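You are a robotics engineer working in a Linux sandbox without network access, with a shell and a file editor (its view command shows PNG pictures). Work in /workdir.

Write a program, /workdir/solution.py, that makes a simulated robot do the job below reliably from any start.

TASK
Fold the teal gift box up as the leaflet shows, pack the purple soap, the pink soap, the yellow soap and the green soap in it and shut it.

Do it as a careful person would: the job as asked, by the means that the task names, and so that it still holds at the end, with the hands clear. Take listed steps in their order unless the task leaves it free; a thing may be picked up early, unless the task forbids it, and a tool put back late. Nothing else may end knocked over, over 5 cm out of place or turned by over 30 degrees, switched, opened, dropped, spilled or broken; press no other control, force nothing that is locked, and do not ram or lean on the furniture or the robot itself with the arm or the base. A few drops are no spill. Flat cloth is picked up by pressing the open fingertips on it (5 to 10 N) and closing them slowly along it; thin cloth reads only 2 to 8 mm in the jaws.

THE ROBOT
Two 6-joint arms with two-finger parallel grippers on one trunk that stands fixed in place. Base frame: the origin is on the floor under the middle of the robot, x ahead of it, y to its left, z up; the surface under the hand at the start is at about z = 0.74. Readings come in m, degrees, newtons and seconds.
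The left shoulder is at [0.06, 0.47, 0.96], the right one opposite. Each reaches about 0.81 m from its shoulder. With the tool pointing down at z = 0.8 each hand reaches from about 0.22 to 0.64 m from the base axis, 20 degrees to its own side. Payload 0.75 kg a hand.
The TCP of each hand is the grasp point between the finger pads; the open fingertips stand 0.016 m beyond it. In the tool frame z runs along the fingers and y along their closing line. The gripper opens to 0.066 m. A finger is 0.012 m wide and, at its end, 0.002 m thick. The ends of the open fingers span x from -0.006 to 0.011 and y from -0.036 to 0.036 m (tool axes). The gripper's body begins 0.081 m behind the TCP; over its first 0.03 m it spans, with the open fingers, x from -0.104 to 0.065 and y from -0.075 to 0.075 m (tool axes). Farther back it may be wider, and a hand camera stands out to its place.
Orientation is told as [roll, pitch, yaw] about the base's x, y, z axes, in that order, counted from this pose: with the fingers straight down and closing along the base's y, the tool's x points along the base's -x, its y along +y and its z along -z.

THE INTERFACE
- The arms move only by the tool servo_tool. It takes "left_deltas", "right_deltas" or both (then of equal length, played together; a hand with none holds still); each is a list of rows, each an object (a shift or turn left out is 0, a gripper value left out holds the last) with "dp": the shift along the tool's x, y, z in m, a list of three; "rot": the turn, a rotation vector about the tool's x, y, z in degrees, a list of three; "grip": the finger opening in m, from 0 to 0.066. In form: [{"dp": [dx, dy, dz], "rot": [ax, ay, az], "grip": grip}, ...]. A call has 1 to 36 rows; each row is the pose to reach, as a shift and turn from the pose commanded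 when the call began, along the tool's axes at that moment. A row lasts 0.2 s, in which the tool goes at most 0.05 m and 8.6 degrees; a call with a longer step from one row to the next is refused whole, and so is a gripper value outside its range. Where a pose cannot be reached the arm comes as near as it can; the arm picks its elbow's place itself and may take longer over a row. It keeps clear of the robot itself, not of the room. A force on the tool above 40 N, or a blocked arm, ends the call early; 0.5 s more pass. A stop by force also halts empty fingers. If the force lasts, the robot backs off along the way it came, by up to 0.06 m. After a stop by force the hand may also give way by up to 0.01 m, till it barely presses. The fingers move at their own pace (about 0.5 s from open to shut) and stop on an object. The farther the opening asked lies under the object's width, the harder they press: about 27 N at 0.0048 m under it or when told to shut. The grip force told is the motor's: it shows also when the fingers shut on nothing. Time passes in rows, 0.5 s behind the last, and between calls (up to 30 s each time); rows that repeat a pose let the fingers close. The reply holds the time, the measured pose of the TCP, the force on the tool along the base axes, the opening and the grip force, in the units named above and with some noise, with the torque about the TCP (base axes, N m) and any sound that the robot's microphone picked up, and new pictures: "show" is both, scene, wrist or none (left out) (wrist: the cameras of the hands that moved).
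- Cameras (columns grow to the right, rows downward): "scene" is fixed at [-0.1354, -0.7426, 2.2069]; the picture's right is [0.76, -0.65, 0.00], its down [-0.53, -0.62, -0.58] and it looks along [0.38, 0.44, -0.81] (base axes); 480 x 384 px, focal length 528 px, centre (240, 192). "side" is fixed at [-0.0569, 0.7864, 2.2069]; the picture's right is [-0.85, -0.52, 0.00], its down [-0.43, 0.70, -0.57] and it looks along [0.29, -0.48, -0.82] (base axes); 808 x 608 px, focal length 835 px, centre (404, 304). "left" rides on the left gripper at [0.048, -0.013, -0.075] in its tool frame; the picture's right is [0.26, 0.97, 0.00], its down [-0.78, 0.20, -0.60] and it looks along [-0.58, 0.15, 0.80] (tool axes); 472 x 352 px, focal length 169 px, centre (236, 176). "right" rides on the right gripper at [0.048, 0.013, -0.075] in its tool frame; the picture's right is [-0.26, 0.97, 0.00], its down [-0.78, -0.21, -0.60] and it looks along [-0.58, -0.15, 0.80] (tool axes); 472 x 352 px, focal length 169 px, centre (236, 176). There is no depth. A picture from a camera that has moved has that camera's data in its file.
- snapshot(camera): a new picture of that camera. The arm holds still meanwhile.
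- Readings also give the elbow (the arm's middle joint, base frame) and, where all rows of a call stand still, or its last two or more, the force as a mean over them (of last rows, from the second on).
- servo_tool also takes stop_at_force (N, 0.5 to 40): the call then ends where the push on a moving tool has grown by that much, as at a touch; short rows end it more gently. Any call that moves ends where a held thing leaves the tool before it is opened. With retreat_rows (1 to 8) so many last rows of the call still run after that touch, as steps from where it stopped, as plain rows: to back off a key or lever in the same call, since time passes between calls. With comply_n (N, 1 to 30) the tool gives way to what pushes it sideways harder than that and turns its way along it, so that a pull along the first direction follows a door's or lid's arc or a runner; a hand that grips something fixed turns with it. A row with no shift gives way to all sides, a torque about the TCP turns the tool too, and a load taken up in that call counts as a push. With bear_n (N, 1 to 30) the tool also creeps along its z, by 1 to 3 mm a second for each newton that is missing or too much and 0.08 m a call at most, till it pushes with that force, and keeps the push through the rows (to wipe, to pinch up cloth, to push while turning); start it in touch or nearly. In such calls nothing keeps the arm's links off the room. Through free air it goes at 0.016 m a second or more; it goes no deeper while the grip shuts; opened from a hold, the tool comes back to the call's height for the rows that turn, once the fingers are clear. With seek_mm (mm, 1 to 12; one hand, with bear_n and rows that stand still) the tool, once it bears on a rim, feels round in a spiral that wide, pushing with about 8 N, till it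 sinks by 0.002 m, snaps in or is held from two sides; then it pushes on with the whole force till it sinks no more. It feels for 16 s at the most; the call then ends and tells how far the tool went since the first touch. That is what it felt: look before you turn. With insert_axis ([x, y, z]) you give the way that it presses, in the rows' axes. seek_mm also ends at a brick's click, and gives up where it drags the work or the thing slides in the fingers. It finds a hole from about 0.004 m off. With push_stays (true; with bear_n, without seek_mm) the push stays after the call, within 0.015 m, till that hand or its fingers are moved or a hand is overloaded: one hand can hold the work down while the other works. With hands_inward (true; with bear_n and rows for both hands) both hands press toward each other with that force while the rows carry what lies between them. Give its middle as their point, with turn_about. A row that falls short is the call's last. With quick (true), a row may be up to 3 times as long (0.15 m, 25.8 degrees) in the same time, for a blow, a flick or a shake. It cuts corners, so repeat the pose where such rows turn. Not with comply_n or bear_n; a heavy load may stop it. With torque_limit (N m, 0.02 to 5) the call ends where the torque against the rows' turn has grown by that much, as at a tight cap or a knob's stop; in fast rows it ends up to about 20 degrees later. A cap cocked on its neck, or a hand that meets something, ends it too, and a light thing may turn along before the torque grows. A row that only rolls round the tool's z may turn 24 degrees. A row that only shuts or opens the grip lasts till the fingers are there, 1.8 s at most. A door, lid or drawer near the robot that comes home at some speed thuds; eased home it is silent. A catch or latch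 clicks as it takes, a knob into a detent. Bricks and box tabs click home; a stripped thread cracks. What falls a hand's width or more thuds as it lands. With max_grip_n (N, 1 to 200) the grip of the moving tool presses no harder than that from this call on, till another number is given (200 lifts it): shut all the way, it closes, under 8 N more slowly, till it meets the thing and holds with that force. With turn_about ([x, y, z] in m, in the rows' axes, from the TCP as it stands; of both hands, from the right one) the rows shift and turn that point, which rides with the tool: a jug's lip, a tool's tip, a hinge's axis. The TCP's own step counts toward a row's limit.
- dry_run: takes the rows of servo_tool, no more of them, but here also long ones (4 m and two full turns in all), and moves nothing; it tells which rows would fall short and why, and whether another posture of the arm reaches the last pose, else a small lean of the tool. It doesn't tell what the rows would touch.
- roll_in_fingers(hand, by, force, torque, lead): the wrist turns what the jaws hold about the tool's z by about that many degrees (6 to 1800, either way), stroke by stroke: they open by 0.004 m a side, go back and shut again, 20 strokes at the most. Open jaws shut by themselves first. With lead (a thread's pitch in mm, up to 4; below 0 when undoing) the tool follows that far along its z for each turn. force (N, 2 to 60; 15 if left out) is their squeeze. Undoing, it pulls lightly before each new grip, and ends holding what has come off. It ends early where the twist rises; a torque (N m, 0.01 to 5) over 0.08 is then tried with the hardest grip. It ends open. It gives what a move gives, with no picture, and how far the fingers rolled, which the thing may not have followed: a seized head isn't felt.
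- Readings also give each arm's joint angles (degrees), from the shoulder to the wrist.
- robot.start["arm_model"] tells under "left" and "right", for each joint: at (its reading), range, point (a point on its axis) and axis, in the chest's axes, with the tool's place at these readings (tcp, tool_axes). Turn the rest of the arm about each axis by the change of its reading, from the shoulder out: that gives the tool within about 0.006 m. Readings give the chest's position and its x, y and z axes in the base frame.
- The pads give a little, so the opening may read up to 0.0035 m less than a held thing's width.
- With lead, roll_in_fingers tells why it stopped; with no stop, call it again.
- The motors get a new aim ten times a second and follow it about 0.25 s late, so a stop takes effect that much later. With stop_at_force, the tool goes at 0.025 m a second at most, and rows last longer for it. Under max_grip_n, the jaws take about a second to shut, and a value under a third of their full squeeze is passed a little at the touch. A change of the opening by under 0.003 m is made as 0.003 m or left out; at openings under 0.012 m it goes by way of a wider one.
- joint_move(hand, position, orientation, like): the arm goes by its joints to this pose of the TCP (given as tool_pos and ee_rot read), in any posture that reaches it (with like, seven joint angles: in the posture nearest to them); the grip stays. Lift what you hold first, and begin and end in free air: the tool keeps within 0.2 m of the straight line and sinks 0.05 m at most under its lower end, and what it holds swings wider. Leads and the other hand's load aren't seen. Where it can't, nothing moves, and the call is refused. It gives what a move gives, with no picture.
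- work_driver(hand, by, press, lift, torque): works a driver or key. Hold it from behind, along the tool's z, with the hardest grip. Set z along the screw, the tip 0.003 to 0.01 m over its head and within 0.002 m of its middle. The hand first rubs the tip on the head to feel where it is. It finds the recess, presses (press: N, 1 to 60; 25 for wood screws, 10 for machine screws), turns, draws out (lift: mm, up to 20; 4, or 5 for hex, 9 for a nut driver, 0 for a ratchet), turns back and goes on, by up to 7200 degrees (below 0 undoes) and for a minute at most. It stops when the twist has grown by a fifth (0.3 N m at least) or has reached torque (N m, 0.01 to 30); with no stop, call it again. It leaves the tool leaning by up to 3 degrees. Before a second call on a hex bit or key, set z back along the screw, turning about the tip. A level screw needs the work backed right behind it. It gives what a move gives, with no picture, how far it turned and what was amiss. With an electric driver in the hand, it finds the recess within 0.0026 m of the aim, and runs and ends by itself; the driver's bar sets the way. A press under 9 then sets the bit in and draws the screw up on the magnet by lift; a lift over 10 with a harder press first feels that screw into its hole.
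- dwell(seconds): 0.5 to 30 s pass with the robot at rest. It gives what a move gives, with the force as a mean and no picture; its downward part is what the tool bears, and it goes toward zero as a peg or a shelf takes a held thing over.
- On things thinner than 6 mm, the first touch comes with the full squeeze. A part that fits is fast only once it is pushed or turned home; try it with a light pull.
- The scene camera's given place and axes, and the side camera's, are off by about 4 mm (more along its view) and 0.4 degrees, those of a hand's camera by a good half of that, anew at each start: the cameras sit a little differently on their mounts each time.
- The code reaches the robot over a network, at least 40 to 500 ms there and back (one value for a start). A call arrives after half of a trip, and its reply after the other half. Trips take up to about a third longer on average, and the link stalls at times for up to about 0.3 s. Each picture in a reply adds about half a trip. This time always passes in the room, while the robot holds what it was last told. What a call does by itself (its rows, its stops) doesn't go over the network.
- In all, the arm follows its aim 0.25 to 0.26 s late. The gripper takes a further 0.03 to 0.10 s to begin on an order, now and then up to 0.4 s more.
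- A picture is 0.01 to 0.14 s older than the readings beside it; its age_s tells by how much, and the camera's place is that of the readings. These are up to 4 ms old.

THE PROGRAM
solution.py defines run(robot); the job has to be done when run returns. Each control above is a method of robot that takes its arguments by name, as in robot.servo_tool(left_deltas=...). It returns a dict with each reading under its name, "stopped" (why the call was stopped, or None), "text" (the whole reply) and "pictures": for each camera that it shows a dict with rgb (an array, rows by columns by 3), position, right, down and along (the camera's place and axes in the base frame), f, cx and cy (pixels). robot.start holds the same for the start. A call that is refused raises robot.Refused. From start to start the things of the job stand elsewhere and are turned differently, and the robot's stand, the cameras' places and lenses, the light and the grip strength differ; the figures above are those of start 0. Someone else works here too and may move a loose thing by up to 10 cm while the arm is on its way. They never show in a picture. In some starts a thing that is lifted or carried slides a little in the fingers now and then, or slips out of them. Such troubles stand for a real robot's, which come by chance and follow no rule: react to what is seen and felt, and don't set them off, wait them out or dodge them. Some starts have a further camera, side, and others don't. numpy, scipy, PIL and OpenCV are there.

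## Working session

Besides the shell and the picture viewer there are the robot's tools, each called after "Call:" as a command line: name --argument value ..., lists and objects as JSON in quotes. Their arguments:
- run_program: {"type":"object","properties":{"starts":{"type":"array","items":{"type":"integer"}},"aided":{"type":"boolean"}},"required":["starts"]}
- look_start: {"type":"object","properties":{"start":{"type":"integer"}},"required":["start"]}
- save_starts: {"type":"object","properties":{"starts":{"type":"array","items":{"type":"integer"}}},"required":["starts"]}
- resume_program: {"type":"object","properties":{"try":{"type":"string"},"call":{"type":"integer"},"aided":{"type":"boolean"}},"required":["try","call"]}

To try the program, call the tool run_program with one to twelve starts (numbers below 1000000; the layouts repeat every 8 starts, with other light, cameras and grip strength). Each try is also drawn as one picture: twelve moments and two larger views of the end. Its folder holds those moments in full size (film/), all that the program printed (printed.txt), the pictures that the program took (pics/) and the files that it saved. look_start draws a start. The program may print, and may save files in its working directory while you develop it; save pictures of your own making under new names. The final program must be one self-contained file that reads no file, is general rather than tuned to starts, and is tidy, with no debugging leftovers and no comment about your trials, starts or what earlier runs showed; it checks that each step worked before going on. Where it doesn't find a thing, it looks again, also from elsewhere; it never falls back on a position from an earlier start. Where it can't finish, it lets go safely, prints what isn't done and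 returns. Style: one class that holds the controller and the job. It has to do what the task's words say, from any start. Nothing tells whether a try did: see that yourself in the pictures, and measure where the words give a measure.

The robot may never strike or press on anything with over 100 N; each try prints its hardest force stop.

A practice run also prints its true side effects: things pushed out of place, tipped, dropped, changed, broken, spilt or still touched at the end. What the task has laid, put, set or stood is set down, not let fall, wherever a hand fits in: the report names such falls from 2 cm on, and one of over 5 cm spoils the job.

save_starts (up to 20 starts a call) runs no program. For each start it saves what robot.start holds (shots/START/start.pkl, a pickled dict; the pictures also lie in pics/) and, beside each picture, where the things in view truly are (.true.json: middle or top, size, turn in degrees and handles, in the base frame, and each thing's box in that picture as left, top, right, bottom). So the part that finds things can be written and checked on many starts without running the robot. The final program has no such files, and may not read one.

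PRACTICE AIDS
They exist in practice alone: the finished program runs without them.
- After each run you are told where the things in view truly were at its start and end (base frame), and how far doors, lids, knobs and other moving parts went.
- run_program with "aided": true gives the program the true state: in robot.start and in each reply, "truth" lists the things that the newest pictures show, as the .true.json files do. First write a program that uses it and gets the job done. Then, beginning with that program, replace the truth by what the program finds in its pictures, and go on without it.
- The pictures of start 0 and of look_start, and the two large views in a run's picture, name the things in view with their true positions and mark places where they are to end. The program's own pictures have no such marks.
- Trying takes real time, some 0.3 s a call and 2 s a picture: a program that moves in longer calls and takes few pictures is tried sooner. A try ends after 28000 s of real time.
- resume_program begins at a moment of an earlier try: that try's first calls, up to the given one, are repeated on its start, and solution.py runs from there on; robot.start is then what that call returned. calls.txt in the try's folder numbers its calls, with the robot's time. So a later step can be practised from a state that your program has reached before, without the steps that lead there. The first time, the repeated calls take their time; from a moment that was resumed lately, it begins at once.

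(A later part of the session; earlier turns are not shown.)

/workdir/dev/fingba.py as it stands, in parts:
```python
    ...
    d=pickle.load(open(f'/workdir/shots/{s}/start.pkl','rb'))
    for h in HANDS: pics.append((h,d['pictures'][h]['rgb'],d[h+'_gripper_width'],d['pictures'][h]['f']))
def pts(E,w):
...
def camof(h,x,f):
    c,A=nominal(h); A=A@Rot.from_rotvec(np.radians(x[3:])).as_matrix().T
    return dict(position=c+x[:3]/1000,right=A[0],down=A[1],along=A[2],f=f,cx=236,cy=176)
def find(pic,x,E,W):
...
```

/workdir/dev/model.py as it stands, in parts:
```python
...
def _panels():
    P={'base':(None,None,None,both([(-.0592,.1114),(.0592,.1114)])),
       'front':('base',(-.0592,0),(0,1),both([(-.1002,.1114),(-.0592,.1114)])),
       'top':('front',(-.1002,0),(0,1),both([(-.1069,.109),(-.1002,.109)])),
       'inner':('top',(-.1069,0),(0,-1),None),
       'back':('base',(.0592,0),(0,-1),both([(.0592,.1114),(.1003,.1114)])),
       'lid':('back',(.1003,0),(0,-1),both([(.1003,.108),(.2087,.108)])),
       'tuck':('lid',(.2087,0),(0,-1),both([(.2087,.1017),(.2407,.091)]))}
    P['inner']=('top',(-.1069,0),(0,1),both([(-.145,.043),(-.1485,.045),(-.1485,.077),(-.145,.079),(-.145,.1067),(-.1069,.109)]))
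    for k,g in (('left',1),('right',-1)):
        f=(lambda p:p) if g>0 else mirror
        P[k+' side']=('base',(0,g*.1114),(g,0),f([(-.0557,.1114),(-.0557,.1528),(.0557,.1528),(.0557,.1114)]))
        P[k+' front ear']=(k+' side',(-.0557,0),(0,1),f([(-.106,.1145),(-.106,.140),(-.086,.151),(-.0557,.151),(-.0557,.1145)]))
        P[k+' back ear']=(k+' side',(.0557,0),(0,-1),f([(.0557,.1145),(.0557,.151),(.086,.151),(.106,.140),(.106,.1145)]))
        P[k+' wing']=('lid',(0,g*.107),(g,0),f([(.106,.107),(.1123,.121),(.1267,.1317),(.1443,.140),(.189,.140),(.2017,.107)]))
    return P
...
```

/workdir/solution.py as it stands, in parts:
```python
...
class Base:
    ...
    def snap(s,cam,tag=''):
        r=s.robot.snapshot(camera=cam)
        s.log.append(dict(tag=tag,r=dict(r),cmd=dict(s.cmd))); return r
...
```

View /tmp/a.png

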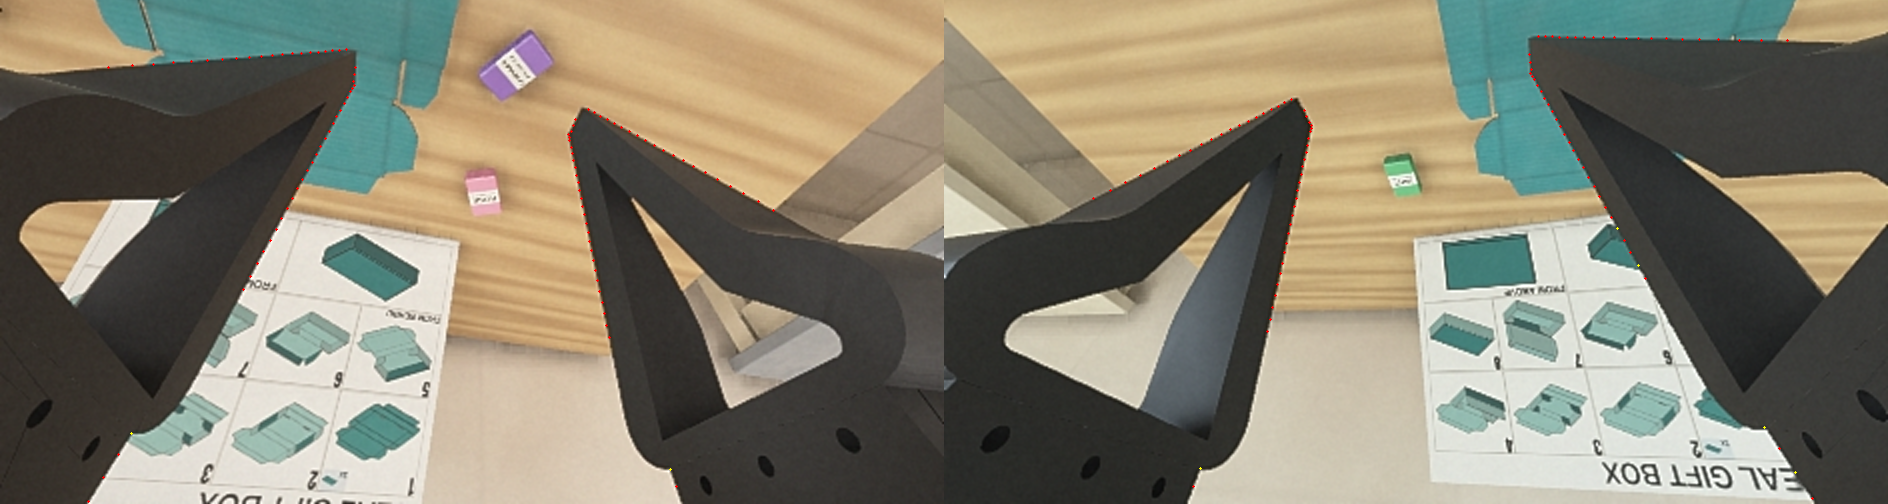

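```bash
cd /workdir
cat > dev/p0_head.py <<'E'
import cv2
import numpy as np
from scipy.ndimage import map_coordinates
from scipy.optimize import least_squares
from scipy.spatial.transform import Rotation

HANDS = ("left", "right")
SIGN = {"left": 1, "right": -1}
OTHER = {"left": "right", "right": "left"}
X, Y, Z = np.eye(3)
DOWN = np.diag([-1.0, 1.0, -1.0])  # tool axes at roll, pitch, yaw = 0
TIP = np.array([0.0015, 0.0, 0.016])  # middle of the fingertips, tool frame
OPEN = 0.066
CARD = 0.003

# Silhouette edges of the +y finger (tool frame, y counted from the jaw face).
FINGER_EDGES = np.array([
    [[-0.0012, 0.0001, 0.0160], [-0.0204, 0.0054, -0.0366]],
    [[-0.0018, 0.0002, 0.0150], [0.0040, 0.0001, 0.0165]],
    [[0.0074, 0.0034, 0.0186], [0.0174, 0.0222, -0.0284]],
    [[-0.0186, 0.0079, -0.0590], [-0.0186, 0.0079, -0.0694]]])


def turn(axis, degrees):
    axis = np.asarray(axis, float)
    return Rotation.from_rotvec(np.radians(degrees) * axis / np.linalg.norm(axis)).as_matrix()


def from_vector(vector):
    return Rotation.from_rotvec(vector).as_matrix()


def to_vector(matrix):
    return Rotation.from_matrix(matrix).as_rotvec()


def mirrored(points):
    return [(x, -y) for x, y in points[::-1]]


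def blank_panels():
    """The cut pattern in the box frame (x toward the lid, y to the left):
    name -> (parent, point on the crease, crease axis, outline)."""
    def whole(half):
        return half + mirrored(half)

    panels = {
        "base": (None, None, None, whole([(-0.0592, 0.1114), (0.0592, 0.1114)])),
        "front": ("base", (-0.0592, 0), Y, whole([(-0.1002, 0.1114), (-0.0592, 0.1114)])),
        "top": ("front", (-0.1002, 0), Y, whole([(-0.1069, 0.109), (-0.1002, 0.109)])),
        "inner": ("top", (-0.1069, 0), Y, whole([(-0.145, 0.1067), (-0.1069, 0.109)])),
        "back": ("base", (0.0592, 0), -Y, whole([(0.0592, 0.1114), (0.1003, 0.1114)])),
        "lid": ("back", (0.1003, 0), -Y, whole([(0.1003, 0.108), (0.2087, 0.108)])),
        "tuck": ("lid", (0.2087, 0), -Y, whole([(0.2087, 0.1017), (0.2407, 0.091)]))}
    for hand, sign in SIGN.items():
        put = list if sign > 0 else mirrored
        side = hand + " side"
        ear = [(0.0557, 0.1145), (0.0557, 0.151), (0.086, 0.151), (0.106, 0.140), (0.106, 0.1145)]
        panels[side] = ("base", (0, sign * 0.1114), sign * X, put(
            [(-0.0557, 0.1114), (-0.0557, 0.1528), (0.0557, 0.1528), (0.0557, 0.1114)]))
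        panels[hand + " front ear"] = (side, (-0.0557, 0), Y, put([(-x, y) for x, y in ear[::-1]]))
        panels[hand + " back ear"] = (side, (0.0557, 0), -Y, put(ear))
        panels[hand + " wing"] = ("lid", (0, sign * 0.107), sign * X, put(
            [(0.106, 0.107), (0.1123, 0.121), (0.1267, 0.1317), (0.1443, 0.140),
             (0.189, 0.140), (0.2017, 0.107)]))
    return panels


PANELS = blank_panels()


def panel_poses(folds):
    """Rotation and shift of each panel in the box frame for these crease angles."""
    poses = {}
    for name, (parent, point, axis, _) in PANELS.items():
        if parent is None:
            poses[name] = (np.eye(3), np.zeros(3))
            continue
        rotation = turn(axis, folds.get(name, 0.0))
        pivot = np.array([*point, CARD / 2])
        outer, shift = poses[parent]
        poses[name] = (outer @ rotation, outer @ (pivot - rotation @ pivot) + shift)
    return poses


def project(view, points):
    local = (points - view["position"]) @ view["axes"].T
    depth = np.maximum(local[..., 2:], 1e-3)
    return view["centre"] + view["f"] * local[..., :2] / depth


def on_level(view, pixels, height):
    rays = np.concatenate([(pixels - view["centre"]) / view["f"], np.ones_like(pixels[..., :1])], -1)
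    rays = rays @ view["axes"]
    return view["position"] + rays * (height - view["position"][2]) / np.minimum(rays[..., 2:], -1e-3)


def profiles(image, pixels, normals, offsets):
    """The image sampled along a short line through each pixel."""
    at = pixels[:, None] + offsets[None, :, None] * normals[:, None] - 0.5
    return map_coordinates(image, [at[..., 1], at[..., 0]], order=1, cval=np.nan)


def peaks(score, offsets):
    """Height and sub-sample place of each row's highest peak."""
    rows = np.arange(len(score))
    best = score.argmax(1)
    inner = np.clip(best, 2, score.shape[1] - 3)
    height = score[rows, best] * (best == inner)
    near = np.arange(-2, 3)
    weight = np.maximum(score[rows[:, None], inner[:, None] + near] - 0.6 * height[:, None], 1e-9)
    return height, (weight * offsets[inner[:, None] + near]).sum(1) / weight.sum(1)


def soften(residual, scale):
    """Residuals whose squares give a Cauchy loss."""
    return np.sign(residual) * scale * np.sqrt(np.log1p((residual / scale) ** 2))


class Trouble(Exception):
    """A step of the job did not work."""


E
cat > dev/p1_arm.py <<'E'
class BoxPacker:
    def __init__(self, robot):
        self.robot = robot
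        self.reading = robot.start
        self.chain = {hand: self.load_chain(robot.start["arm_model"][hand]) for hand in HANDS}
        self.offset = {hand: np.zeros(6) for hand in HANDS}  # true minus read joint angles
        self.mount = {hand: np.zeros(6) for hand in HANDS}  # hand camera's error on its mount
        self.grip = {hand: robot.start[hand + "_gripper_width"] for hand in HANDS}
        self.aim, self.command, self.heading = {}, {}, {}
        self.lag_data = {hand: [] for hand in HANDS}
        self.lag = {hand: self.fit_lag(hand) for hand in HANDS}
        self.trim = {hand: np.zeros(6) for hand in HANDS}
        for hand in HANDS:
            self.resync(hand)
        self.box = np.zeros(4)  # x, y, z of the floor panel's middle, and its yaw
        self.bias = {hand: np.zeros(3) for hand in HANDS}  # where a hand sees the box, less self.box
        self.folds = {}

    # ---- arm kinematics ----

    def load_chain(self, model):
        used = [0, 1, 3, 4, 5, 6]
        chest = np.array(self.reading["chest position"])
        axis = np.array(model["axis"])[used]
        return {"at": np.array(model["at"])[used], "range": np.array(model["range"])[used],
                "point": np.array(model["point"])[used] + chest,
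                "axis": axis / np.linalg.norm(axis, axis=1)[:, None],
                "tcp": np.array(model["tcp"]) + chest,
                "tool": Rotation.from_matrix(np.array(model["tool_axes"]).T).as_matrix()}

    def links(self, hand, joints):
        """TCP, tool axes, and a point and the axis of each joint."""
        chain = self.chain[hand]
        turns = from_vector(chain["axis"] * np.radians(joints - chain["at"])[:, None])
        rotation, shift, points, axes = np.eye(3), np.zeros(3), [], []
        for point, axis, local in zip(chain["point"], chain["axis"], turns):
            points.append(rotation @ point + shift)
            axes.append(rotation @ axis)
            shift = rotation @ (point - local @ point) + shift
            rotation = rotation @ local
        return rotation @ chain["tcp"] + shift, rotation @ chain["tool"], np.array(points), np.array(axes)

    def solve_joints(self, hand, position, rotation, seed):
        """Joint angles near the seed for a TCP pose, and whether the arm can take them."""
        joints = np.array(seed, float)
        for _ in range(60):
            at, tool, points, axes = self.links(hand, joints)
            error = np.r_[position - at, to_vector(rotation @ tool.T)]
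            if np.abs(error).max() < 1e-5:
                break
            jacobian = np.vstack([np.cross(axes, at - points).T, axes.T])
            step = np.degrees(np.linalg.solve(jacobian.T @ jacobian + 1e-6 * np.eye(6), jacobian.T @ error))
            joints += step * min(1.0, 15.0 / np.abs(step).max())
        low, high = self.chain[hand]["range"].T
        inside = np.all(joints > low + 3) and np.all(joints < high - 3) and joints[2] > 20
        return joints, bool(inside and np.abs(error).max() < 1e-3)

    def read_pose(self, hand):
        rotation = Rotation.from_euler("xyz", self.reading[hand + "_ee_rot"], degrees=True).as_matrix()
        return np.array(self.reading[hand + "_tool_pos"]), rotation @ DOWN

    def read_joints(self, hand):
        coarse = np.array(self.reading[hand + "_joint angles"])[[0, 1, 3, 4, 5, 6]]
        return self.solve_joints(hand, *self.read_pose(hand), coarse)[0]

    def true_pose(self, hand, joints=None):
        joints = self.read_joints(hand) if joints is None else joints
        return self.links(hand, joints + self.offset[hand])[:2]

    # ---- soft joints: sag and friction are learned and fed forward ----

    def lag_terms(self, hand, joints, heading):
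        """Per joint: its gravity load, the way it last moved, and a constant."""
        at, tool, points, axes = self.links(hand, joints)
        masses = [(1, 0.8, 0.3 * points[1] + 0.7 * points[2]), (2, 0.32, 0.4 * points[2] + 0.6 * points[3]),
                  (3, 0.41, 0.3 * points[3] + 0.7 * points[4]), (4, 0.12, 0.5 * (points[4] + points[5])),
                  (5, 0.75, at + tool @ [-0.012, 0, -0.105])]
        load = np.zeros(6)
        for last, mass, centre in masses:
            arm = np.cross(centre - points[:last + 1], -9.81 * mass * Z)
            load[:last + 1] += (arm * axes[:last + 1]).sum(1)
        return np.stack([load, -heading, np.ones(6)], 1)

    def fit_lag(self, hand):
        prior = np.array([[0, 0.1, 0], [0.14, 0.75, 0], [0.11, 0.4, 0], [0, 0.15, 0], [0, 0.15, 0], [0, 0.15, 0]])
        spread = np.array([[0.01, 0.1, 0.2], [0.05, 0.3, 0.5], [0.05, 0.2, 0.3],
                           [0.2, 0.1, 0.2], [0.2, 0.1, 0.2], [0.01, 0.1, 0.2]])
        fitted = []
        for j in range(6):
            rows = [terms[j] / 0.15 for terms, _ in self.lag_data[hand][-25:]]
            values = [lag[j] / 0.15 for _, lag in self.lag_data[hand][-25:]]
            rows += list(np.diag(1 / spread[j]))
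            values += list(prior[j] / spread[j])
            fitted.append(np.linalg.lstsq(np.array(rows), np.array(values), rcond=None)[0])
        return np.array(fitted)

    def resync(self, hand):
        """Start afresh from the measured pose, as the robot does after a stop."""
        self.aim[hand] = self.read_joints(hand)
        self.command[hand] = self.links(hand, self.aim[hand])[:2]
        self.heading[hand] = np.zeros(6)
        self.trim[hand] = np.zeros(6)

    def call(self, control, **arguments):
        reply = getattr(self.robot, control)(**arguments)
        if control != "snapshot":
            self.reading = reply
        return reply

    def play(self, tracks, hold=1, show="none", free=False):
        """Run both hands' lists of (read joint angles, grip), one row each."""
        commands = {}
        for hand, track in tracks.items():
            commands[hand] = []
            for joints, grip in track:
                self.heading[hand] = np.clip(self.heading[hand] + (joints - self.aim[hand]) / 0.08, -1, 1)
                self.aim[hand], self.grip[hand] = joints, grip
                lag = (self.lag_terms(hand, joints, self.heading[hand]) * self.lag[hand]).sum(1)
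                commands[hand].append((*self.links(hand, joints - lag - self.trim[hand])[:2], grip))
            commands[hand] += commands[hand][-1:] * hold
        count = len(next(iter(commands.values())))
        for first in range(0, count, 36):
            rows = {}
            for hand, poses in commands.items():
                origin, axes = self.command[hand]
                rows[hand + "_deltas"] = [
                    {"dp": (axes.T @ (position - origin)).tolist(),
                     "rot": np.degrees(to_vector(axes.T @ rotation)).tolist(), "grip": float(grip)}
                    for position, rotation, grip in poses[first:first + 36]]
            reply = self.call("servo_tool", show=show if first + 36 >= count else "none", **rows)
            for hand, poses in commands.items():
                self.command[hand] = poses[first:first + 36][-1][:2]
            if reply["stopped"] or "out of reach" in reply["text"]:
                for hand in commands:
                    self.resync(hand)
                raise Trouble("the arm was stopped: " + str(reply["stopped"] or "out of reach"))
        if free:
            for hand in tracks:
                self.learn_lag(hand)
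        return reply

    def learn_lag(self, hand):
        joints = self.read_joints(hand)
        lag = joints - self.solve_joints(hand, *self.command[hand], joints)[0]
        if np.abs(lag).max() < 4:
            self.lag_data[hand].append((self.lag_terms(hand, joints, self.heading[hand]), lag))
            self.lag[hand] = self.fit_lag(hand)

    def follow(self, paths, step=0.025, swing=5.5, **options):
        """Lead the hands through lists of true TCP poses (position, rotation, grip), in step."""
        length = max(len(path) for path in paths.values())
        last = {hand: self.true_pose(hand, self.aim[hand]) for hand in paths}
        tracks = {hand: [] for hand in paths}
        for index in range(length):
            goals = {hand: path[min(index, len(path) - 1)] for hand, path in paths.items()}
            turns = {hand: to_vector(last[hand][1].T @ goals[hand][1]) for hand in paths}
            count = 1 + int(max(max(np.linalg.norm(goals[hand][0] - last[hand][0]) / step,
                                    np.degrees(np.linalg.norm(turns[hand])) / swing) for hand in paths))
            for hand, (position, rotation, grip) in goals.items():
                track = tracks[hand]
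                joints, before = track[-1] if track else (self.aim[hand], self.grip[hand])
                tip, to_tip = last[hand][0] + last[hand][1] @ TIP, position + rotation @ TIP
                for part in np.arange(1, count + 1) / count:
                    axes = last[hand][1] @ from_vector(turns[hand] * part)
                    true, possible = self.solve_joints(hand, tip + (to_tip - tip) * part - axes @ TIP, axes,
                                                       joints + self.offset[hand])
                    if not possible:
                        raise Trouble("the %s hand cannot reach %s" % (hand, np.round(position, 3)))
                    joints = true - self.offset[hand]
                    track.append((joints, before if grip is None else before + (grip - before) * part))
                last[hand] = (position, rotation)
        return self.play(tracks, **options)

    # ---- poses in the box frame, given for the left hand and mirrored for the right ----

    def box_frame(self, hand=None):
        return turn(Z, self.box[3]), self.box[:3] + (self.bias[hand] if hand else 0)

    def pose(self, hand, tip, yaw=-90.0, lean=0.0, toward=90.0, grip=None, finger=0):
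        """The TCP pose that puts the fingertips' middle (or finger +1 or -1) at tip. The tool
        is turned by yaw, then its wrist leans by lean toward that compass direction."""
        mirror = np.diag([1.0, SIGN[hand], 1.0])
        rotation = turn(turn(Z, toward) @ Y, lean) @ turn(Z, yaw) @ DOWN
        width = self.grip[hand] if grip is None else grip
        position = np.asarray(tip, float) - rotation @ (TIP + finger * width / 2 * Y)
        axes, origin = self.box_frame(hand)
        return origin + axes @ mirror @ position, axes @ mirror @ rotation @ mirror, grip

    def tip(self, hand, finger=0):
        """Where the fingertips are now, in that hand's (mirrored) box frame."""
        position, rotation = self.true_pose(hand)
        width = self.reading[hand + "_gripper_width"]
        point = position + rotation @ (TIP + SIGN[hand] * finger * width / 2 * Y)
        axes, origin = self.box_frame(hand)
        return axes.T @ (point - origin) * [1, SIGN[hand], 1]

E
cat > dev/p2_cal.py <<'E'
    # ---- cameras ----

    @staticmethod
    def nominal_mount(hand):
        sign = SIGN[hand]
        return (np.array([0.0474, -sign * 0.0127, -0.0746]),
                np.array([[sign * 0.2565, 0.9665, 0.0], [-0.7755, sign * 0.2058, -0.5968],
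                          [-0.5768, sign * 0.1531, 0.8024]]))

    def shot(self, camera, reply=None):
        """A picture with what is needed to place its camera."""
        picture = (reply or self.call("snapshot", camera=camera))["pictures"][camera]
        shot = {"camera": camera, "rgb": picture["rgb"], "f": picture["f"],
                "centre": np.array([picture["cx"], picture["cy"]], float),
                "position": np.array(picture["position"]),
                "axes": np.array([picture["right"], picture["down"], picture["along"]])}
        if camera in HANDS:
            shot["joints"] = self.read_joints(camera)
            shot["width"] = self.reading[camera + "_gripper_width"]
        return shot

    def tool_view(self, shot, mount):
        position, axes = self.nominal_mount(shot["camera"])
        return dict(shot, position=position + mount[:3] / 1000, axes=axes @ from_vector(np.radians(mount[3:])).T)

    def view(self, shot, offset=None, error=None):
        """The shot with its camera where it truly was; error is a further shift (mm) and turn (degrees)."""
        hand = shot["camera"]
        position, axes = shot["position"], shot["axes"]
        if hand in HANDS:
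            local = self.tool_view(shot, self.mount[hand])
            at, tool = self.links(hand, shot["joints"] + (self.offset[hand] if offset is None else offset))[:2]
            position, axes = at + tool @ local["position"], local["axes"] @ tool.T
        if error is not None:
            position, axes = position + error[:3] / 1000, axes @ from_vector(np.radians(error[3:])).T
        return dict(shot, position=position, axes=axes)

    def calibrate_mount(self, hand, shots):
        """Find how the hand camera sits on its mount from the outline of the open fingers."""
        points, along, inside = [], [], []
        for sign in (1, -1):
            for (start, end), count in zip(FINGER_EDGES, (24, 4, 20, 6)):
                flip, jaw = np.array([1, sign, 1]), shots[0]["width"] / 2 * Y
                points += [(start + part * (end - start) + jaw) * flip for part in np.linspace(0, 1, count)]
                along += [(end - start) * flip * 0.01] * count
                inside += [(np.array([0, 0.006, min(-0.01, start[2] - 0.005)]) + jaw) * flip] * count
        points, along, inside = np.array(points), np.array(along), np.array(inside)

        def outline(mount):
            view = self.tool_view(shots[0], mount)
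            pixels = project(view, points)
            normals = (project(view, points + along) - pixels) @ [[0, 1], [-1, 0]]
            normals *= np.sign(((pixels - project(view, inside)) * normals).sum(1))[:, None]
            return pixels, normals / np.linalg.norm(normals, axis=1)[:, None]

        mount = np.zeros(6)
        for reach in (16, 10, 5, 3, 2):
            pixels, normals = outline(mount)
            offsets = np.arange(-reach - 3, reach + 3.01, 0.25)
            found = []
            for shot in shots:
                light = profiles(shot["rgb"] @ np.float32([0.3, 0.59, 0.11]), pixels, normals, offsets)
                rise = np.nan_to_num(light[:, 16:-8] - light[:, 8:-16]) * (light[:, :-24] < 90)
                height, place = peaks(rise, offsets[12:-12])
                found.append((pixels + place[:, None] * normals, height > 20))

            def residuals(trial):
                at, across = outline(trial)
                gaps = [((target - at) * across).sum(1)[good] for target, good in found]
                return np.r_[soften(np.concatenate(gaps) / 0.5, max(reach / 3, 1)), trial / [2, 2, 2, 0.25, 0.25, 0.25]]

            mount = least_squares(residuals, mount).x
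        self.mount[hand] = mount

    # ---- the flat blank ----

    @staticmethod
    def colours(rgb):
        """How teal and how much like bare wood each pixel is."""
        red, green, blue = np.moveaxis(rgb.astype(np.float32), 2, 0)
        total = red + green + blue + 30
        teal = (np.minimum(green, blue) - red - 1.5 * np.maximum(green - blue - 0.04 * total, 0)) / total
        return teal, np.minimum((red - blue) / total, (red - 70) / 300)

    @staticmethod
    def blank_distance():
        """Signed distance to the flat blank's outline on a 1 mm grid about the box frame's origin."""
        mask = np.zeros((1000, 1000), np.uint8)
        for *_, outline in PANELS.values():
            cv2.fillPoly(mask, [np.round((np.array(outline)[:, ::-1] + 0.5) * 16000).astype(np.int32)], 1, shift=4)
        mask = cv2.morphologyEx(mask, cv2.MORPH_CLOSE, np.ones((5, 5), np.uint8))
        return (cv2.distanceTransform(1 - mask, cv2.DIST_L2, 5) - cv2.distanceTransform(mask, cv2.DIST_L2, 5)) / 1000

    def find_blank(self, shots):
        """The blank's rough place: where it covers the most teal and the least wood in the fixed cameras."""
        cell, height = 0.004, self.box[2]
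        grid = np.stack(np.meshgrid(np.arange(0, 0.9, cell), np.arange(-0.6, 0.6, cell), [height], indexing="ij"), -1)
        score = 0
        for shot in shots:
            teal, wood = self.colours(shot["rgb"])
            pixels = project(shot, grid[:, :, 0]).astype(np.float32) - 0.5
            vote = (teal > 0.06).astype(np.float32) - (wood > 0.08)
            score = score + cv2.remap(vote, pixels[..., 0], pixels[..., 1], cv2.INTER_LINEAR)
        distance = self.blank_distance()
        local = np.stack(np.meshgrid(*[np.arange(-75, 76) * cell] * 2, indexing="ij"), -1)
        best = (-np.inf, None)
        for yaw in range(-90, 91, 2):
            index = np.round(local @ turn(Z, yaw)[:2, :2] * 1000 + 500).astype(int)
            gap = distance[index[..., 0], index[..., 1]]
            pattern = ((gap < 0) - 1.0 * ((gap >= 0) & (gap < 0.015))).astype(np.float32)
            match = cv2.filter2D(score, -1, pattern, borderType=cv2.BORDER_CONSTANT) / (gap < 0).sum()
            if match.max() > best[0]:
                best = (match.max(), np.r_[grid[np.unravel_index(match.argmax(), match.shape)][0], yaw])
        return best[1] if best[0] > 0.35 else None

    def rough_offsets(self, hand, shots):
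        """Joint offsets that lay the border between teal and wood roughly on the blank's outline."""
        distance = self.blank_distance()
        axes, origin = self.box_frame()
        borders = []
        for shot in shots:
            teal, wood = self.colours(shot["rgb"])
            near_wood = cv2.dilate((wood > 0.08).astype(np.uint8), np.ones((5, 5), np.uint8)) > 0
            pixels = np.argwhere((teal > 0.06) & near_wood)[::8, ::-1] + 0.5
            spots = on_level(self.view(shot), pixels, origin[2] + CARD)
            borders.append(pixels[np.linalg.norm(spots - origin, axis=1) < 0.33])

        def residuals(offset, scale):
            gaps = []
            for shot, pixels in zip(shots, borders):
                local = (on_level(self.view(shot, offset), pixels, origin[2] + CARD) - origin) @ axes
                gaps.append(map_coordinates(distance, local[:, :2].T * 1000 + 500, order=1, mode="nearest"))
            return np.r_[soften(np.concatenate(gaps) / 0.01, scale), offset / [1, 1, 1, 3, 3, 3]]

        for scale in (3, 1, 0.4):
            self.offset[hand] = least_squares(residuals, self.offset[hand], args=(scale,), diff_step=None).x

    @staticmethod
    def blank_rim():
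        """Points round the flat blank's outer edge, and their outward normals."""
        distance = BoxPacker.blank_distance()
        points, normals = [], []
        for *_, outline in PANELS.values():
            for start, end in zip(np.array(outline), np.roll(outline, -1, 0)):
                length = np.linalg.norm(end - start)
                along = (end - start) / length
                normal = np.array([-along[1], along[0]])
                for point in start + np.arange(0.003, length - 0.002, 0.004)[:, None] * along:
                    on_tab = point[0] < -0.14 and 0.04 < abs(point[1]) < 0.082
                    if not on_tab and distance[tuple(np.round((point + 0.004 * normal) * 1000 + 500).astype(int))] > 0.002:
                        points.append([*point, 0])
                        normals.append([*normal, 0])
        return np.array(points), np.array(normals)

    def rim_edges(self, view, rim, reach):
        """The rim points that are seen against the table, the pixels where they are, and the edge normals."""
        axes, origin = self.box_frame()
        local, outward = rim[0].copy(), rim[1] @ axes.T
        facing = ((view["position"] - origin - local @ axes.T) * outward).sum(1) > 0
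        local[:, 2] = np.where(facing, 0, CARD)
        points = origin + local @ axes.T
        pixels = project(view, points)
        normals = (project(view, points + np.cross(outward, Z) * 0.001) - pixels) @ [[0, 1], [-1, 0]]
        normals *= np.sign(((project(view, points + outward * 0.001) - pixels) * normals).sum(1))[:, None]
        normals /= np.linalg.norm(normals, axis=1)[:, None] + 1e-12
        offsets = np.arange(-reach - 4, reach + 4.01, 0.5)
        teal = profiles(self.colours(view["rgb"])[0], pixels, normals, offsets)
        red = profiles(view["rgb"][..., 0].astype(np.float32), pixels, normals, offsets)
        rise = np.nan_to_num(red[:, 10:-6] - red[:, 6:-10]) * (teal[:, :-16] > 0.05) * (red[:, 16:] > 80)
        height, place = peaks(rise, offsets[8:-8])
        good = height > 20
        return local[good], (pixels + place[:, None] * normals)[good], normals[good]

    def calibrate_arms(self, shots):
        """Fit the blank's place and both arms' joint offsets to its outline in the hand pictures."""
        rim = self.blank_rim()
        start = self.box.copy()
        errors = np.zeros((len(shots), 6))
        spread = np.r_[[1.0, 1.0, 1.0, 3, 3, 3] * 2, 0.01, 0.01, 0.003, 2.0, np.tile([1.2] * 3 + [0.25] * 3, len(shots))]
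        for reach in (10, 6, 3, 2):
            edges = [self.rim_edges(self.view(shot, error=error), rim, reach) for shot, error in zip(shots, errors)]

            def gaps(values, index):
                shot, (local, pixels, normals) = shots[index], edges[index]
                box = start + values[12:16]
                offset = values[:6] if shot["camera"] == "left" else values[6:12]
                view = self.view(shot, offset, values[16 + 6 * index:22 + 6 * index])
                return ((project(view, box[:3] + local @ turn(Z, box[3]).T) - pixels) * normals).sum(1)

            values = np.r_[self.offset["left"], self.offset["right"], self.box - start, errors.ravel()]
            for _ in range(4):
                normal, slope = np.diag(spread ** -2.0), values / spread ** 2
                for index, shot in enumerate(shots):
                    first = 6 * HANDS.index(shot["camera"])
                    used = np.r_[first:first + 6, 12:16, 16 + 6 * index:22 + 6 * index]
                    gap = gaps(values, index)
                    nudges = np.diag(spread)[used] * 1e-3
                    jacobian = np.stack([(gaps(values + nudge, index) - gap) / nudge.max() for nudge in nudges], 1)
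                    weight = 1 / (1 + (gap / (reach / 4)) ** 2) / 0.7 ** 2
                    normal[np.ix_(used, used)] += jacobian.T @ (jacobian * weight[:, None])
                    slope[used] += jacobian.T @ (gap * weight)
                values = values - np.linalg.solve(normal, slope)
            self.offset = {"left": values[:6], "right": values[6:12]}
            self.box, errors = start + values[12:16], values[16:].reshape(-1, 6)
        self.report("calibration", self.offset, self.box, [len(e[0]) for e in edges], np.sqrt((errors ** 2).mean(0)))
        return errors

    def report(self, *items):
        pass

E
cat > dev/p3_job.py <<'E'
    # ---- the job ----

    def home(self, hand):
        return np.array([0.30, SIGN[hand] * 0.36, 0.93]), turn(Z, -SIGN[hand] * 45) @ DOWN, OPEN

    def survey(self):
        self.box[2] = 0.74
        self.follow({hand: [self.home(hand)] for hand in HANDS}, free=True)
        fixed = [self.shot(camera) for camera in ("scene", "side") if camera in self.robot.start["pictures"]]
        self.box = self.find_blank(fixed)
        self.report("rough", self.box)
        shots = []
        for tip, yaw, lean, toward in (((0, 0.15, 0.11), -90, 0, 90), ((-0.1, 0.13, 0.07), -45, 0, 90),
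                                       ((0.07, 0.15, 0.07), -135, 15, 135), ((-0.08, 0.12, 0.07), 0, 30, 90),
                                       ((0, 0.16, 0.06), -90, 35, 90)):
            reply = self.follow({hand: [self.pose(hand, tip, yaw, lean, toward)] for hand in HANDS},
                                hold=2, show="wrist", free=True)
            shots += [self.shot(hand, reply) for hand in HANDS]
        for hand in HANDS:
            own = [shot for shot in shots if shot["camera"] == hand]
            self.calibrate_mount(hand, own)
            self.rough_offsets(hand, own)
        self.report("mount", self.mount, self.offset)
        self.calibrate_arms(shots)

E
cat > dev/dbg.py <<'E'

import pickle, base64, traceback, time
np.set_printoptions(precision=4,suppress=True,linewidth=220)
SHORT={'left side':'left side','right side':'right side','front wall':'front','wall top':'top','inner wall':'inner','back wall':'back','lid':'lid','left lid wing':'left wing','right lid wing':'right wing'}
class Dev(BoxPacker):
    def boot(s,state=None):
        s.log=[]; s.n=0; s.truth={}
        if state:
            d=pickle.loads(base64.b64decode(state)); s.__dict__.update(d)
            s.reading=dict(s.reading,**{k:v for k,v in s.robot.start.items()})
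        s.note(s.robot.start)
    def note(s,r):
        for t in r.get('truth',[]):
            n=t['name'].replace('teal gift box ',''); s.truth[SHORT.get(n,n)]=dict(t,n=s.n)
    def call(s,control,**a):
        r=super().call(control,**a); s.n+=1; s.note(r)
        s.log.append(dict(n=s.n,r=dict(r),aim=dict(s.aim),heading=dict(s.heading),box=s.box.copy(),folds=dict(s.folds),bias=dict(s.bias)))
        for l in r['text'].split('\n'):
            if any(w in l for w in('reach','sound','clear','click','short','hear','stopped')): print('  >',s.n,l[:160])
        return r
    def report(s,*a): print(s.n,*a)
    def ck(s,name):
        d={k:v for k,v in s.__dict__.items() if k not in('robot','log')}; d['reading']={k:v for k,v in s.reading.items() if k!='pictures'}
        pickle.dump(d,open(f'ck_{name}.pkl','wb')); print('== ck',name,'call',s.n,'t',s.reading['t'])
    def tr(s,tag=''):
        b=s.truth.get('teal gift box'); 
        f=' '.join('%s=%.0f'%(''.join(w[0] for w in n.split()) if ' ' in n else n,t['now']) for n,t in sorted(s.truth.items()) if 'now' in t and t['n']==s.n and abs(t['now'])>.5)
        print(s.n,tag,'|',f,'|',(b['centre'],b['yaw']+90,b['tilt']) if b and b['n']==s.n else '','| L',np.round(s.tip('left')*1000,1),'R',np.round(s.tip('right')*1000,1))
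    def err(s,h):
        return np.round(1000*(s.true_pose(h)[0]-s.true_pose(h,s.aim[h])[0]),1)
def run(robot):
    if STATE:
        s=Dev.__new__(Dev); s.robot=robot
    else: s=Dev(robot)
    s.boot(STATE)
    try: main(s)
    except Exception: print(traceback.format_exc()[-900:])
    pickle.dump(dict(log=s.log,offset=s.offset,mount=s.mount,chain=s.chain,lag_data=s.lag_data),open('log.pkl','wb'))
E
cat > dev/mk.sh <<'E'
#!/bin/bash
# usage: mk.sh experiment.py [checkpoint.pkl]
cd /workdir
cat dev/p[0-9]_*.py dev/dbg.py $1 > solution.py
if [ -n "$2" ]; then echo "STATE='$(base64 -w0 $2)'" >> solution.py; python3 -c "import pickle;print('resume at call',pickle.load(open('$2','rb'))['n'])"; else echo "STATE=None" >> solution.py; fi
python3 -m py_compile solution.py
E
chmod +x dev/mk.sh
cat > dev/e2.py <<'E'
def main(s):
    s.survey(); s.ck('cal'); print(s.lag)
    print(s.truth['teal gift box'])
    P=s.pose
    s.follow({'right':[P('right',(0,.05,.03),-90,25)],'left':[P('left',(0,.165,.02),-90,35)]},free=True); print(s.err('left'),s.err('right'))
    for z in (.01,.006,.004,.002,0,-.002,-.004):
        s.follow({'right':[P('right',(0,.05,z+.003),-90,25)],'left':[P('left',(0,.165,z),-90,35)]}); s.tr(z); print(s.reading['left_contact_force'],s.reading['right_contact_force'])
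E
dev/mk.sh dev/e2.py
```

```text
(no output)
```

Call:
run_program --starts '[5]' --aided true

```text
start 5: the program ran to its end; ended at 42 s after 16 calls; force stops 0; side effects: gift is still touched; picture: runs/004_start5/film.png
truly, at the start (base frame, m): teal gift box middle [0.403, 0.03, 0.741], turned -87.0 degrees; purple soap middle [0.4, 0.305, 0.749], turned -98.0 degrees; teal gift box inside top [0.404, 0.03, 0.743], turned -87.0 degrees; pink soap middle [0.583, 0.272, 0.749], turned -66.0 degrees; yellow soap middle [0.308, -0.215, 0.749], turned -73.0 degrees; green soap middle [0.587, -0.198, 0.749], turned -85.0 degrees; teal gift box right front ear middle [0.329, -0.106, 0.741], turned to 0.0 degrees (shut 90.0, open 0.0); teal gift box right side middle [0.41, -0.102, 0.741], turned to 0.0 degrees (shut 90.0, open 0.0); teal gift box left side middle [0.395, 0.162, 0.741], turned to 0.0 degrees (shut 90.0, open 0.0); teal gift box left front ear middle [0.314, 0.157, 0.741], turned to 0.0 degrees (shut 90.0, open 0.0); teal gift box front wall middle [0.323, 0.025, 0.741], turned to -0.0 degrees (shut 90.0, open 0.0); teal gift box wall top middle [0.299, 0.024, 0.741], turned to -0.0 degrees (shut 90.0, open 0.0); teal gift box left back ear middle [0.474, 0.166, 0.741], turned to 0.0 degrees (shut 90.0, open 0.0); teal gift box right back ear middle [0.489, -0.097, 0.741], turned to 0.0 degrees (shut 90.0, open 0.0); teal gift box inner wall middle [0.276, 0.023, 0.741], turned to -0.0 degrees (shut 90.0, open 0.0); teal gift box back wall middle [0.482, 0.034, 0.741], turned to -0.0 degrees (shut 90.0, open 0.0)
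truly, at the end (base frame, m): teal gift box middle [0.404, 0.032, 0.741], turned -87.0 degrees; purple soap middle [0.4, 0.305, 0.749], turned -98.0 degrees; teal gift box inside top [0.405, 0.032, 0.743], turned -87.0 degrees; pink soap middle [0.583, 0.272, 0.749], turned -66.0 degrees; yellow soap middle [0.308, -0.215, 0.749], turned -73.0 degrees; green soap middle [0.587, -0.198, 0.749], turned -85.0 degrees; teal gift box left side middle [0.396, 0.164, 0.742], turned to 0.0 degrees (shut 90.0, open 0.0); teal gift box right side middle [0.411, -0.1, 0.742], turned to 0.0 degrees (shut 90.0, open 0.0); teal gift box left front ear middle [0.315, 0.159, 0.742], turned to 0.0 degrees (shut 90.0, open 0.0); teal gift box left back ear middle [0.475, 0.168, 0.742], turned to 0.0 degrees (shut 90.0, open 0.0); teal gift box front wall middle [0.324, 0.028, 0.742], turned to 0.0 degrees (shut 90.0, open 0.0); teal gift box back wall middle [0.483, 0.036, 0.741], turned to -0.0 degrees (shut 90.0, open 0.0); teal gift box right back ear middle [0.49, -0.095, 0.742], turned to 0.0 degrees (shut 90.0, open 0.0); teal gift box right front ear middle [0.33, -0.104, 0.742], turned to 0.0 degrees (shut 90.0, open 0.0); teal gift box wall top middle [0.3, 0.026, 0.742], turned to -0.0 degrees (shut 90.0, open 0.0); teal gift box inner wall middle [0.277, 0.025, 0.742], turned to -0.0 degrees (shut 90.0, open 0.0)
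truly, parts that move: teal gift box right front ear turns from 90 (shut) to 0 (open) degrees: 0 at the start, 0 to 0 on the way, 0 at the end; teal gift box right side turns from 90 (shut) to 0 (open) degrees: 0 at the start, 0 to 0 on the way, 0 at the end; teal gift box left side turns from 90 (shut) to 0 (open) degrees: 0 at the start, 0 to 0 on the way, 0 at the end; teal gift box left front ear turns from 90 (shut) to 0 (open) degrees: 0 at the start, 0 to 0 on the way, 0 at the end; teal gift box front wall turns from 90 (shut) to 0 (open) degrees: -0 at the start, -0 to -0 on the way, 0 at the end; teal gift box wall top turns from 90 (shut) to 0 (open) degrees: -0 at the start, -0 to -0 on the way, -0 at the end; teal gift box left back ear turns from 90 (shut) to 0 (open) degrees: 0 at the start, 0 to 0 on the way, 0 at the end; teal gift box right back ear turns from 90 (shut) to 0 (open) degrees: 0 at the start, 0 to 0 on the way, 0 at the end
3 rough [0.404 0.04  0.74  2.   ]
8 mount {'left': array([0.115 , 0.4291, 1.8082, 0.1489, 0.0499, 0.1716]), 'right': array([-3.2994, -0.4489,  2.1301,  0.0071,  0.0418,  0.1092])} {'left': array([-0.7463, -0.1151,  0.1513, -0.6038, -0.0448,  0.4038]), 'right': array([ 1.2919,  0.3763, -0.2109, -2.797 ,  0.0083, -1.959 ])}
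8 calibration {'left': array([ 1.0355,  0.471 , -0.6487, -0.5319, -0.1056,  1.7225]), 'right': array([ 0.7859,  0.2427, -0.0512, -3.8383,  1.3358, -3.608 ])} [0.3981 0.0246 0.7409 2.875 ] [210, 217, 186, 159, 198, 198, 195, 206, 201, 201] [0.8562 0.3015 0.5648 0.071  0.0834 0.0892]
== ck cal call 8 t 28.9
{'left': array([[ 0.    ,  0.1213,  0.0887],
       [ 0.1258,  0.6279, -0.6339],
       [ 0.0686,  0.3196, -0.3467],
       [-0.0041,  0.1616,  0.0359],
       [ 0.0758,  0.121 ,  0.1159],
       [ 0.    , -0.0032,  0.1571]]), 'right': array([[ 0.    ,  0.0474,  0.0042],
       [ 0.1287,  0.7253, -0.7617],
       [ 0.0917,  0.3159, -0.2471],
       [-0.0767,  0.0545,  0.1176],
       [-0.0145,  0.1745, -0.1151],
       [-0.    ,  0.0936, -0.0321]])}
{'name': 'teal gift box', 'centre': [0.403, 0.03, 0.741], 'size': [0.223, 0.118, 0.003], 'yaw': -87.0, 'tilt': 0, 'foot_top_z': [0.74, 0.743], 'n': 8}
[-0.7  0.1  0.8] [-0.1 -0.3  0.8]
10 0.01 |  | ([0.403, 0.03, 0.741], 3.0, 0) | L [ -0.3 165.4   9.9] R [ 2.6 49.3 16. ]
[-6.2, 4.0, 5.0] [-3.9, -3.9, 4.9]
11 0.006 |  | ([0.403, 0.03, 0.741], 3.0, 0) | L [ -0.1 164.8   6.4] R [ 1.8 49.9 11. ]
[-6.6, 4.9, 5.5] [-6.6, -6.2, 4.4]
12 0.004 |  | ([0.403, 0.03, 0.741], 3.0, 0) | L [ -0.3 164.3   4.3] R [ 1.5 49.8  8.4]
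[-5.2, 2.8, 4.7] [-6.3, -6.8, 4.1]
13 0.002 |  | ([0.403, 0.03, 0.741], 3.0, 0) | L [ -0.2 164.2   3.4] R [ 1.7 49.8  6.5]
[-6.8, 4.8, 10.6] [-5.9, -6.6, 5.5]
14 0 |  | ([0.403, 0.03, 0.742], 3.0, 0) | L [  0.2 164.1   3.4] R [ 1.6 49.5  6. ]
[-9.2, 6.9, 14.9] [-7.2, -8.2, 6.8]
15 -0.002 |  | ([0.403, 0.031, 0.742], 3.0, 0) | L [  0.2 164.2   3.3] R [ 2.3 48.7  5.8]
[-12.6, 10.8, 20.7] [-5.7, -6.7, 6.6]
16 -0.004 |  | ([0.404, 0.032, 0.741], 3.0, 0) | L [  1.3 164.2   3.2] R [ 3.  47.9  5.6]
[-13.4, 10.4, 24.5] [-6.1, -7.9, 10.2]
```

```bash
cd /workdir
cat > dev/e3.py <<'E'
def main(s):
    P=s.pose
    s.follow({'right':[P('right',(0,.04,.03),-90,15)],'left':[P('left',(0,.165,.02),0,45,grip=.03,finger=1)]},free=True,show='wrist')
    s.follow({'right':[P('right',(0,.04,.006),-90,15),P('right',(0,.04,-.003),-90,15)],'left':[P('left',(0,.165,.003),0,45,finger=1),P('left',(0,.165,-.0005),0,45,finger=1)]}); s.tr('down')
    def at(a,r): return P('left',(0,.1114+r*np.cos(np.radians(a)),.0+r*np.sin(np.radians(a))),0,45,finger=1)
    s.follow({'left':[at(0,.0394)]},step=.003,show='wrist'); s.tr('in'); print(s.tip('left',1),s.reading['left_contact_force'],s.reading['right_contact_force'])
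    for a in(10,20,30,45,60):
        s.follow({'left':[at(a-5,.0394),at(a,.0394)]},step=.003); s.tr(a); print(s.tip('left',1),s.reading['left_contact_force'])
    s.follow({'left':[at(60,.05),at(20,.06)]},step=.005,show='wrist'); s.tr('off')
    s.call('dwell',seconds=5); s.tr('5s')
    for a in(75,90,105,120,135,150):
        s.follow({'left':[at(15,.05),at(15,.033)]+[at(b,.033) for b in range(30,a+1,15)]},step=.008); s.tr(a)
        s.follow({'left':[at(b,.036) for b in range(a-15,14,-15)]+[at(15,.05)]},step=.012); s.tr('   off')
    s.call('dwell',seconds=20); s.tr('20s')
    s.call('dwell',seconds=30); s.tr('50s')
    s.shot('left');s.shot('side')
E
dev/mk.sh dev/e3.py runs/004_start5/ck_cal.pkl
```

```text
resume at call 8
```

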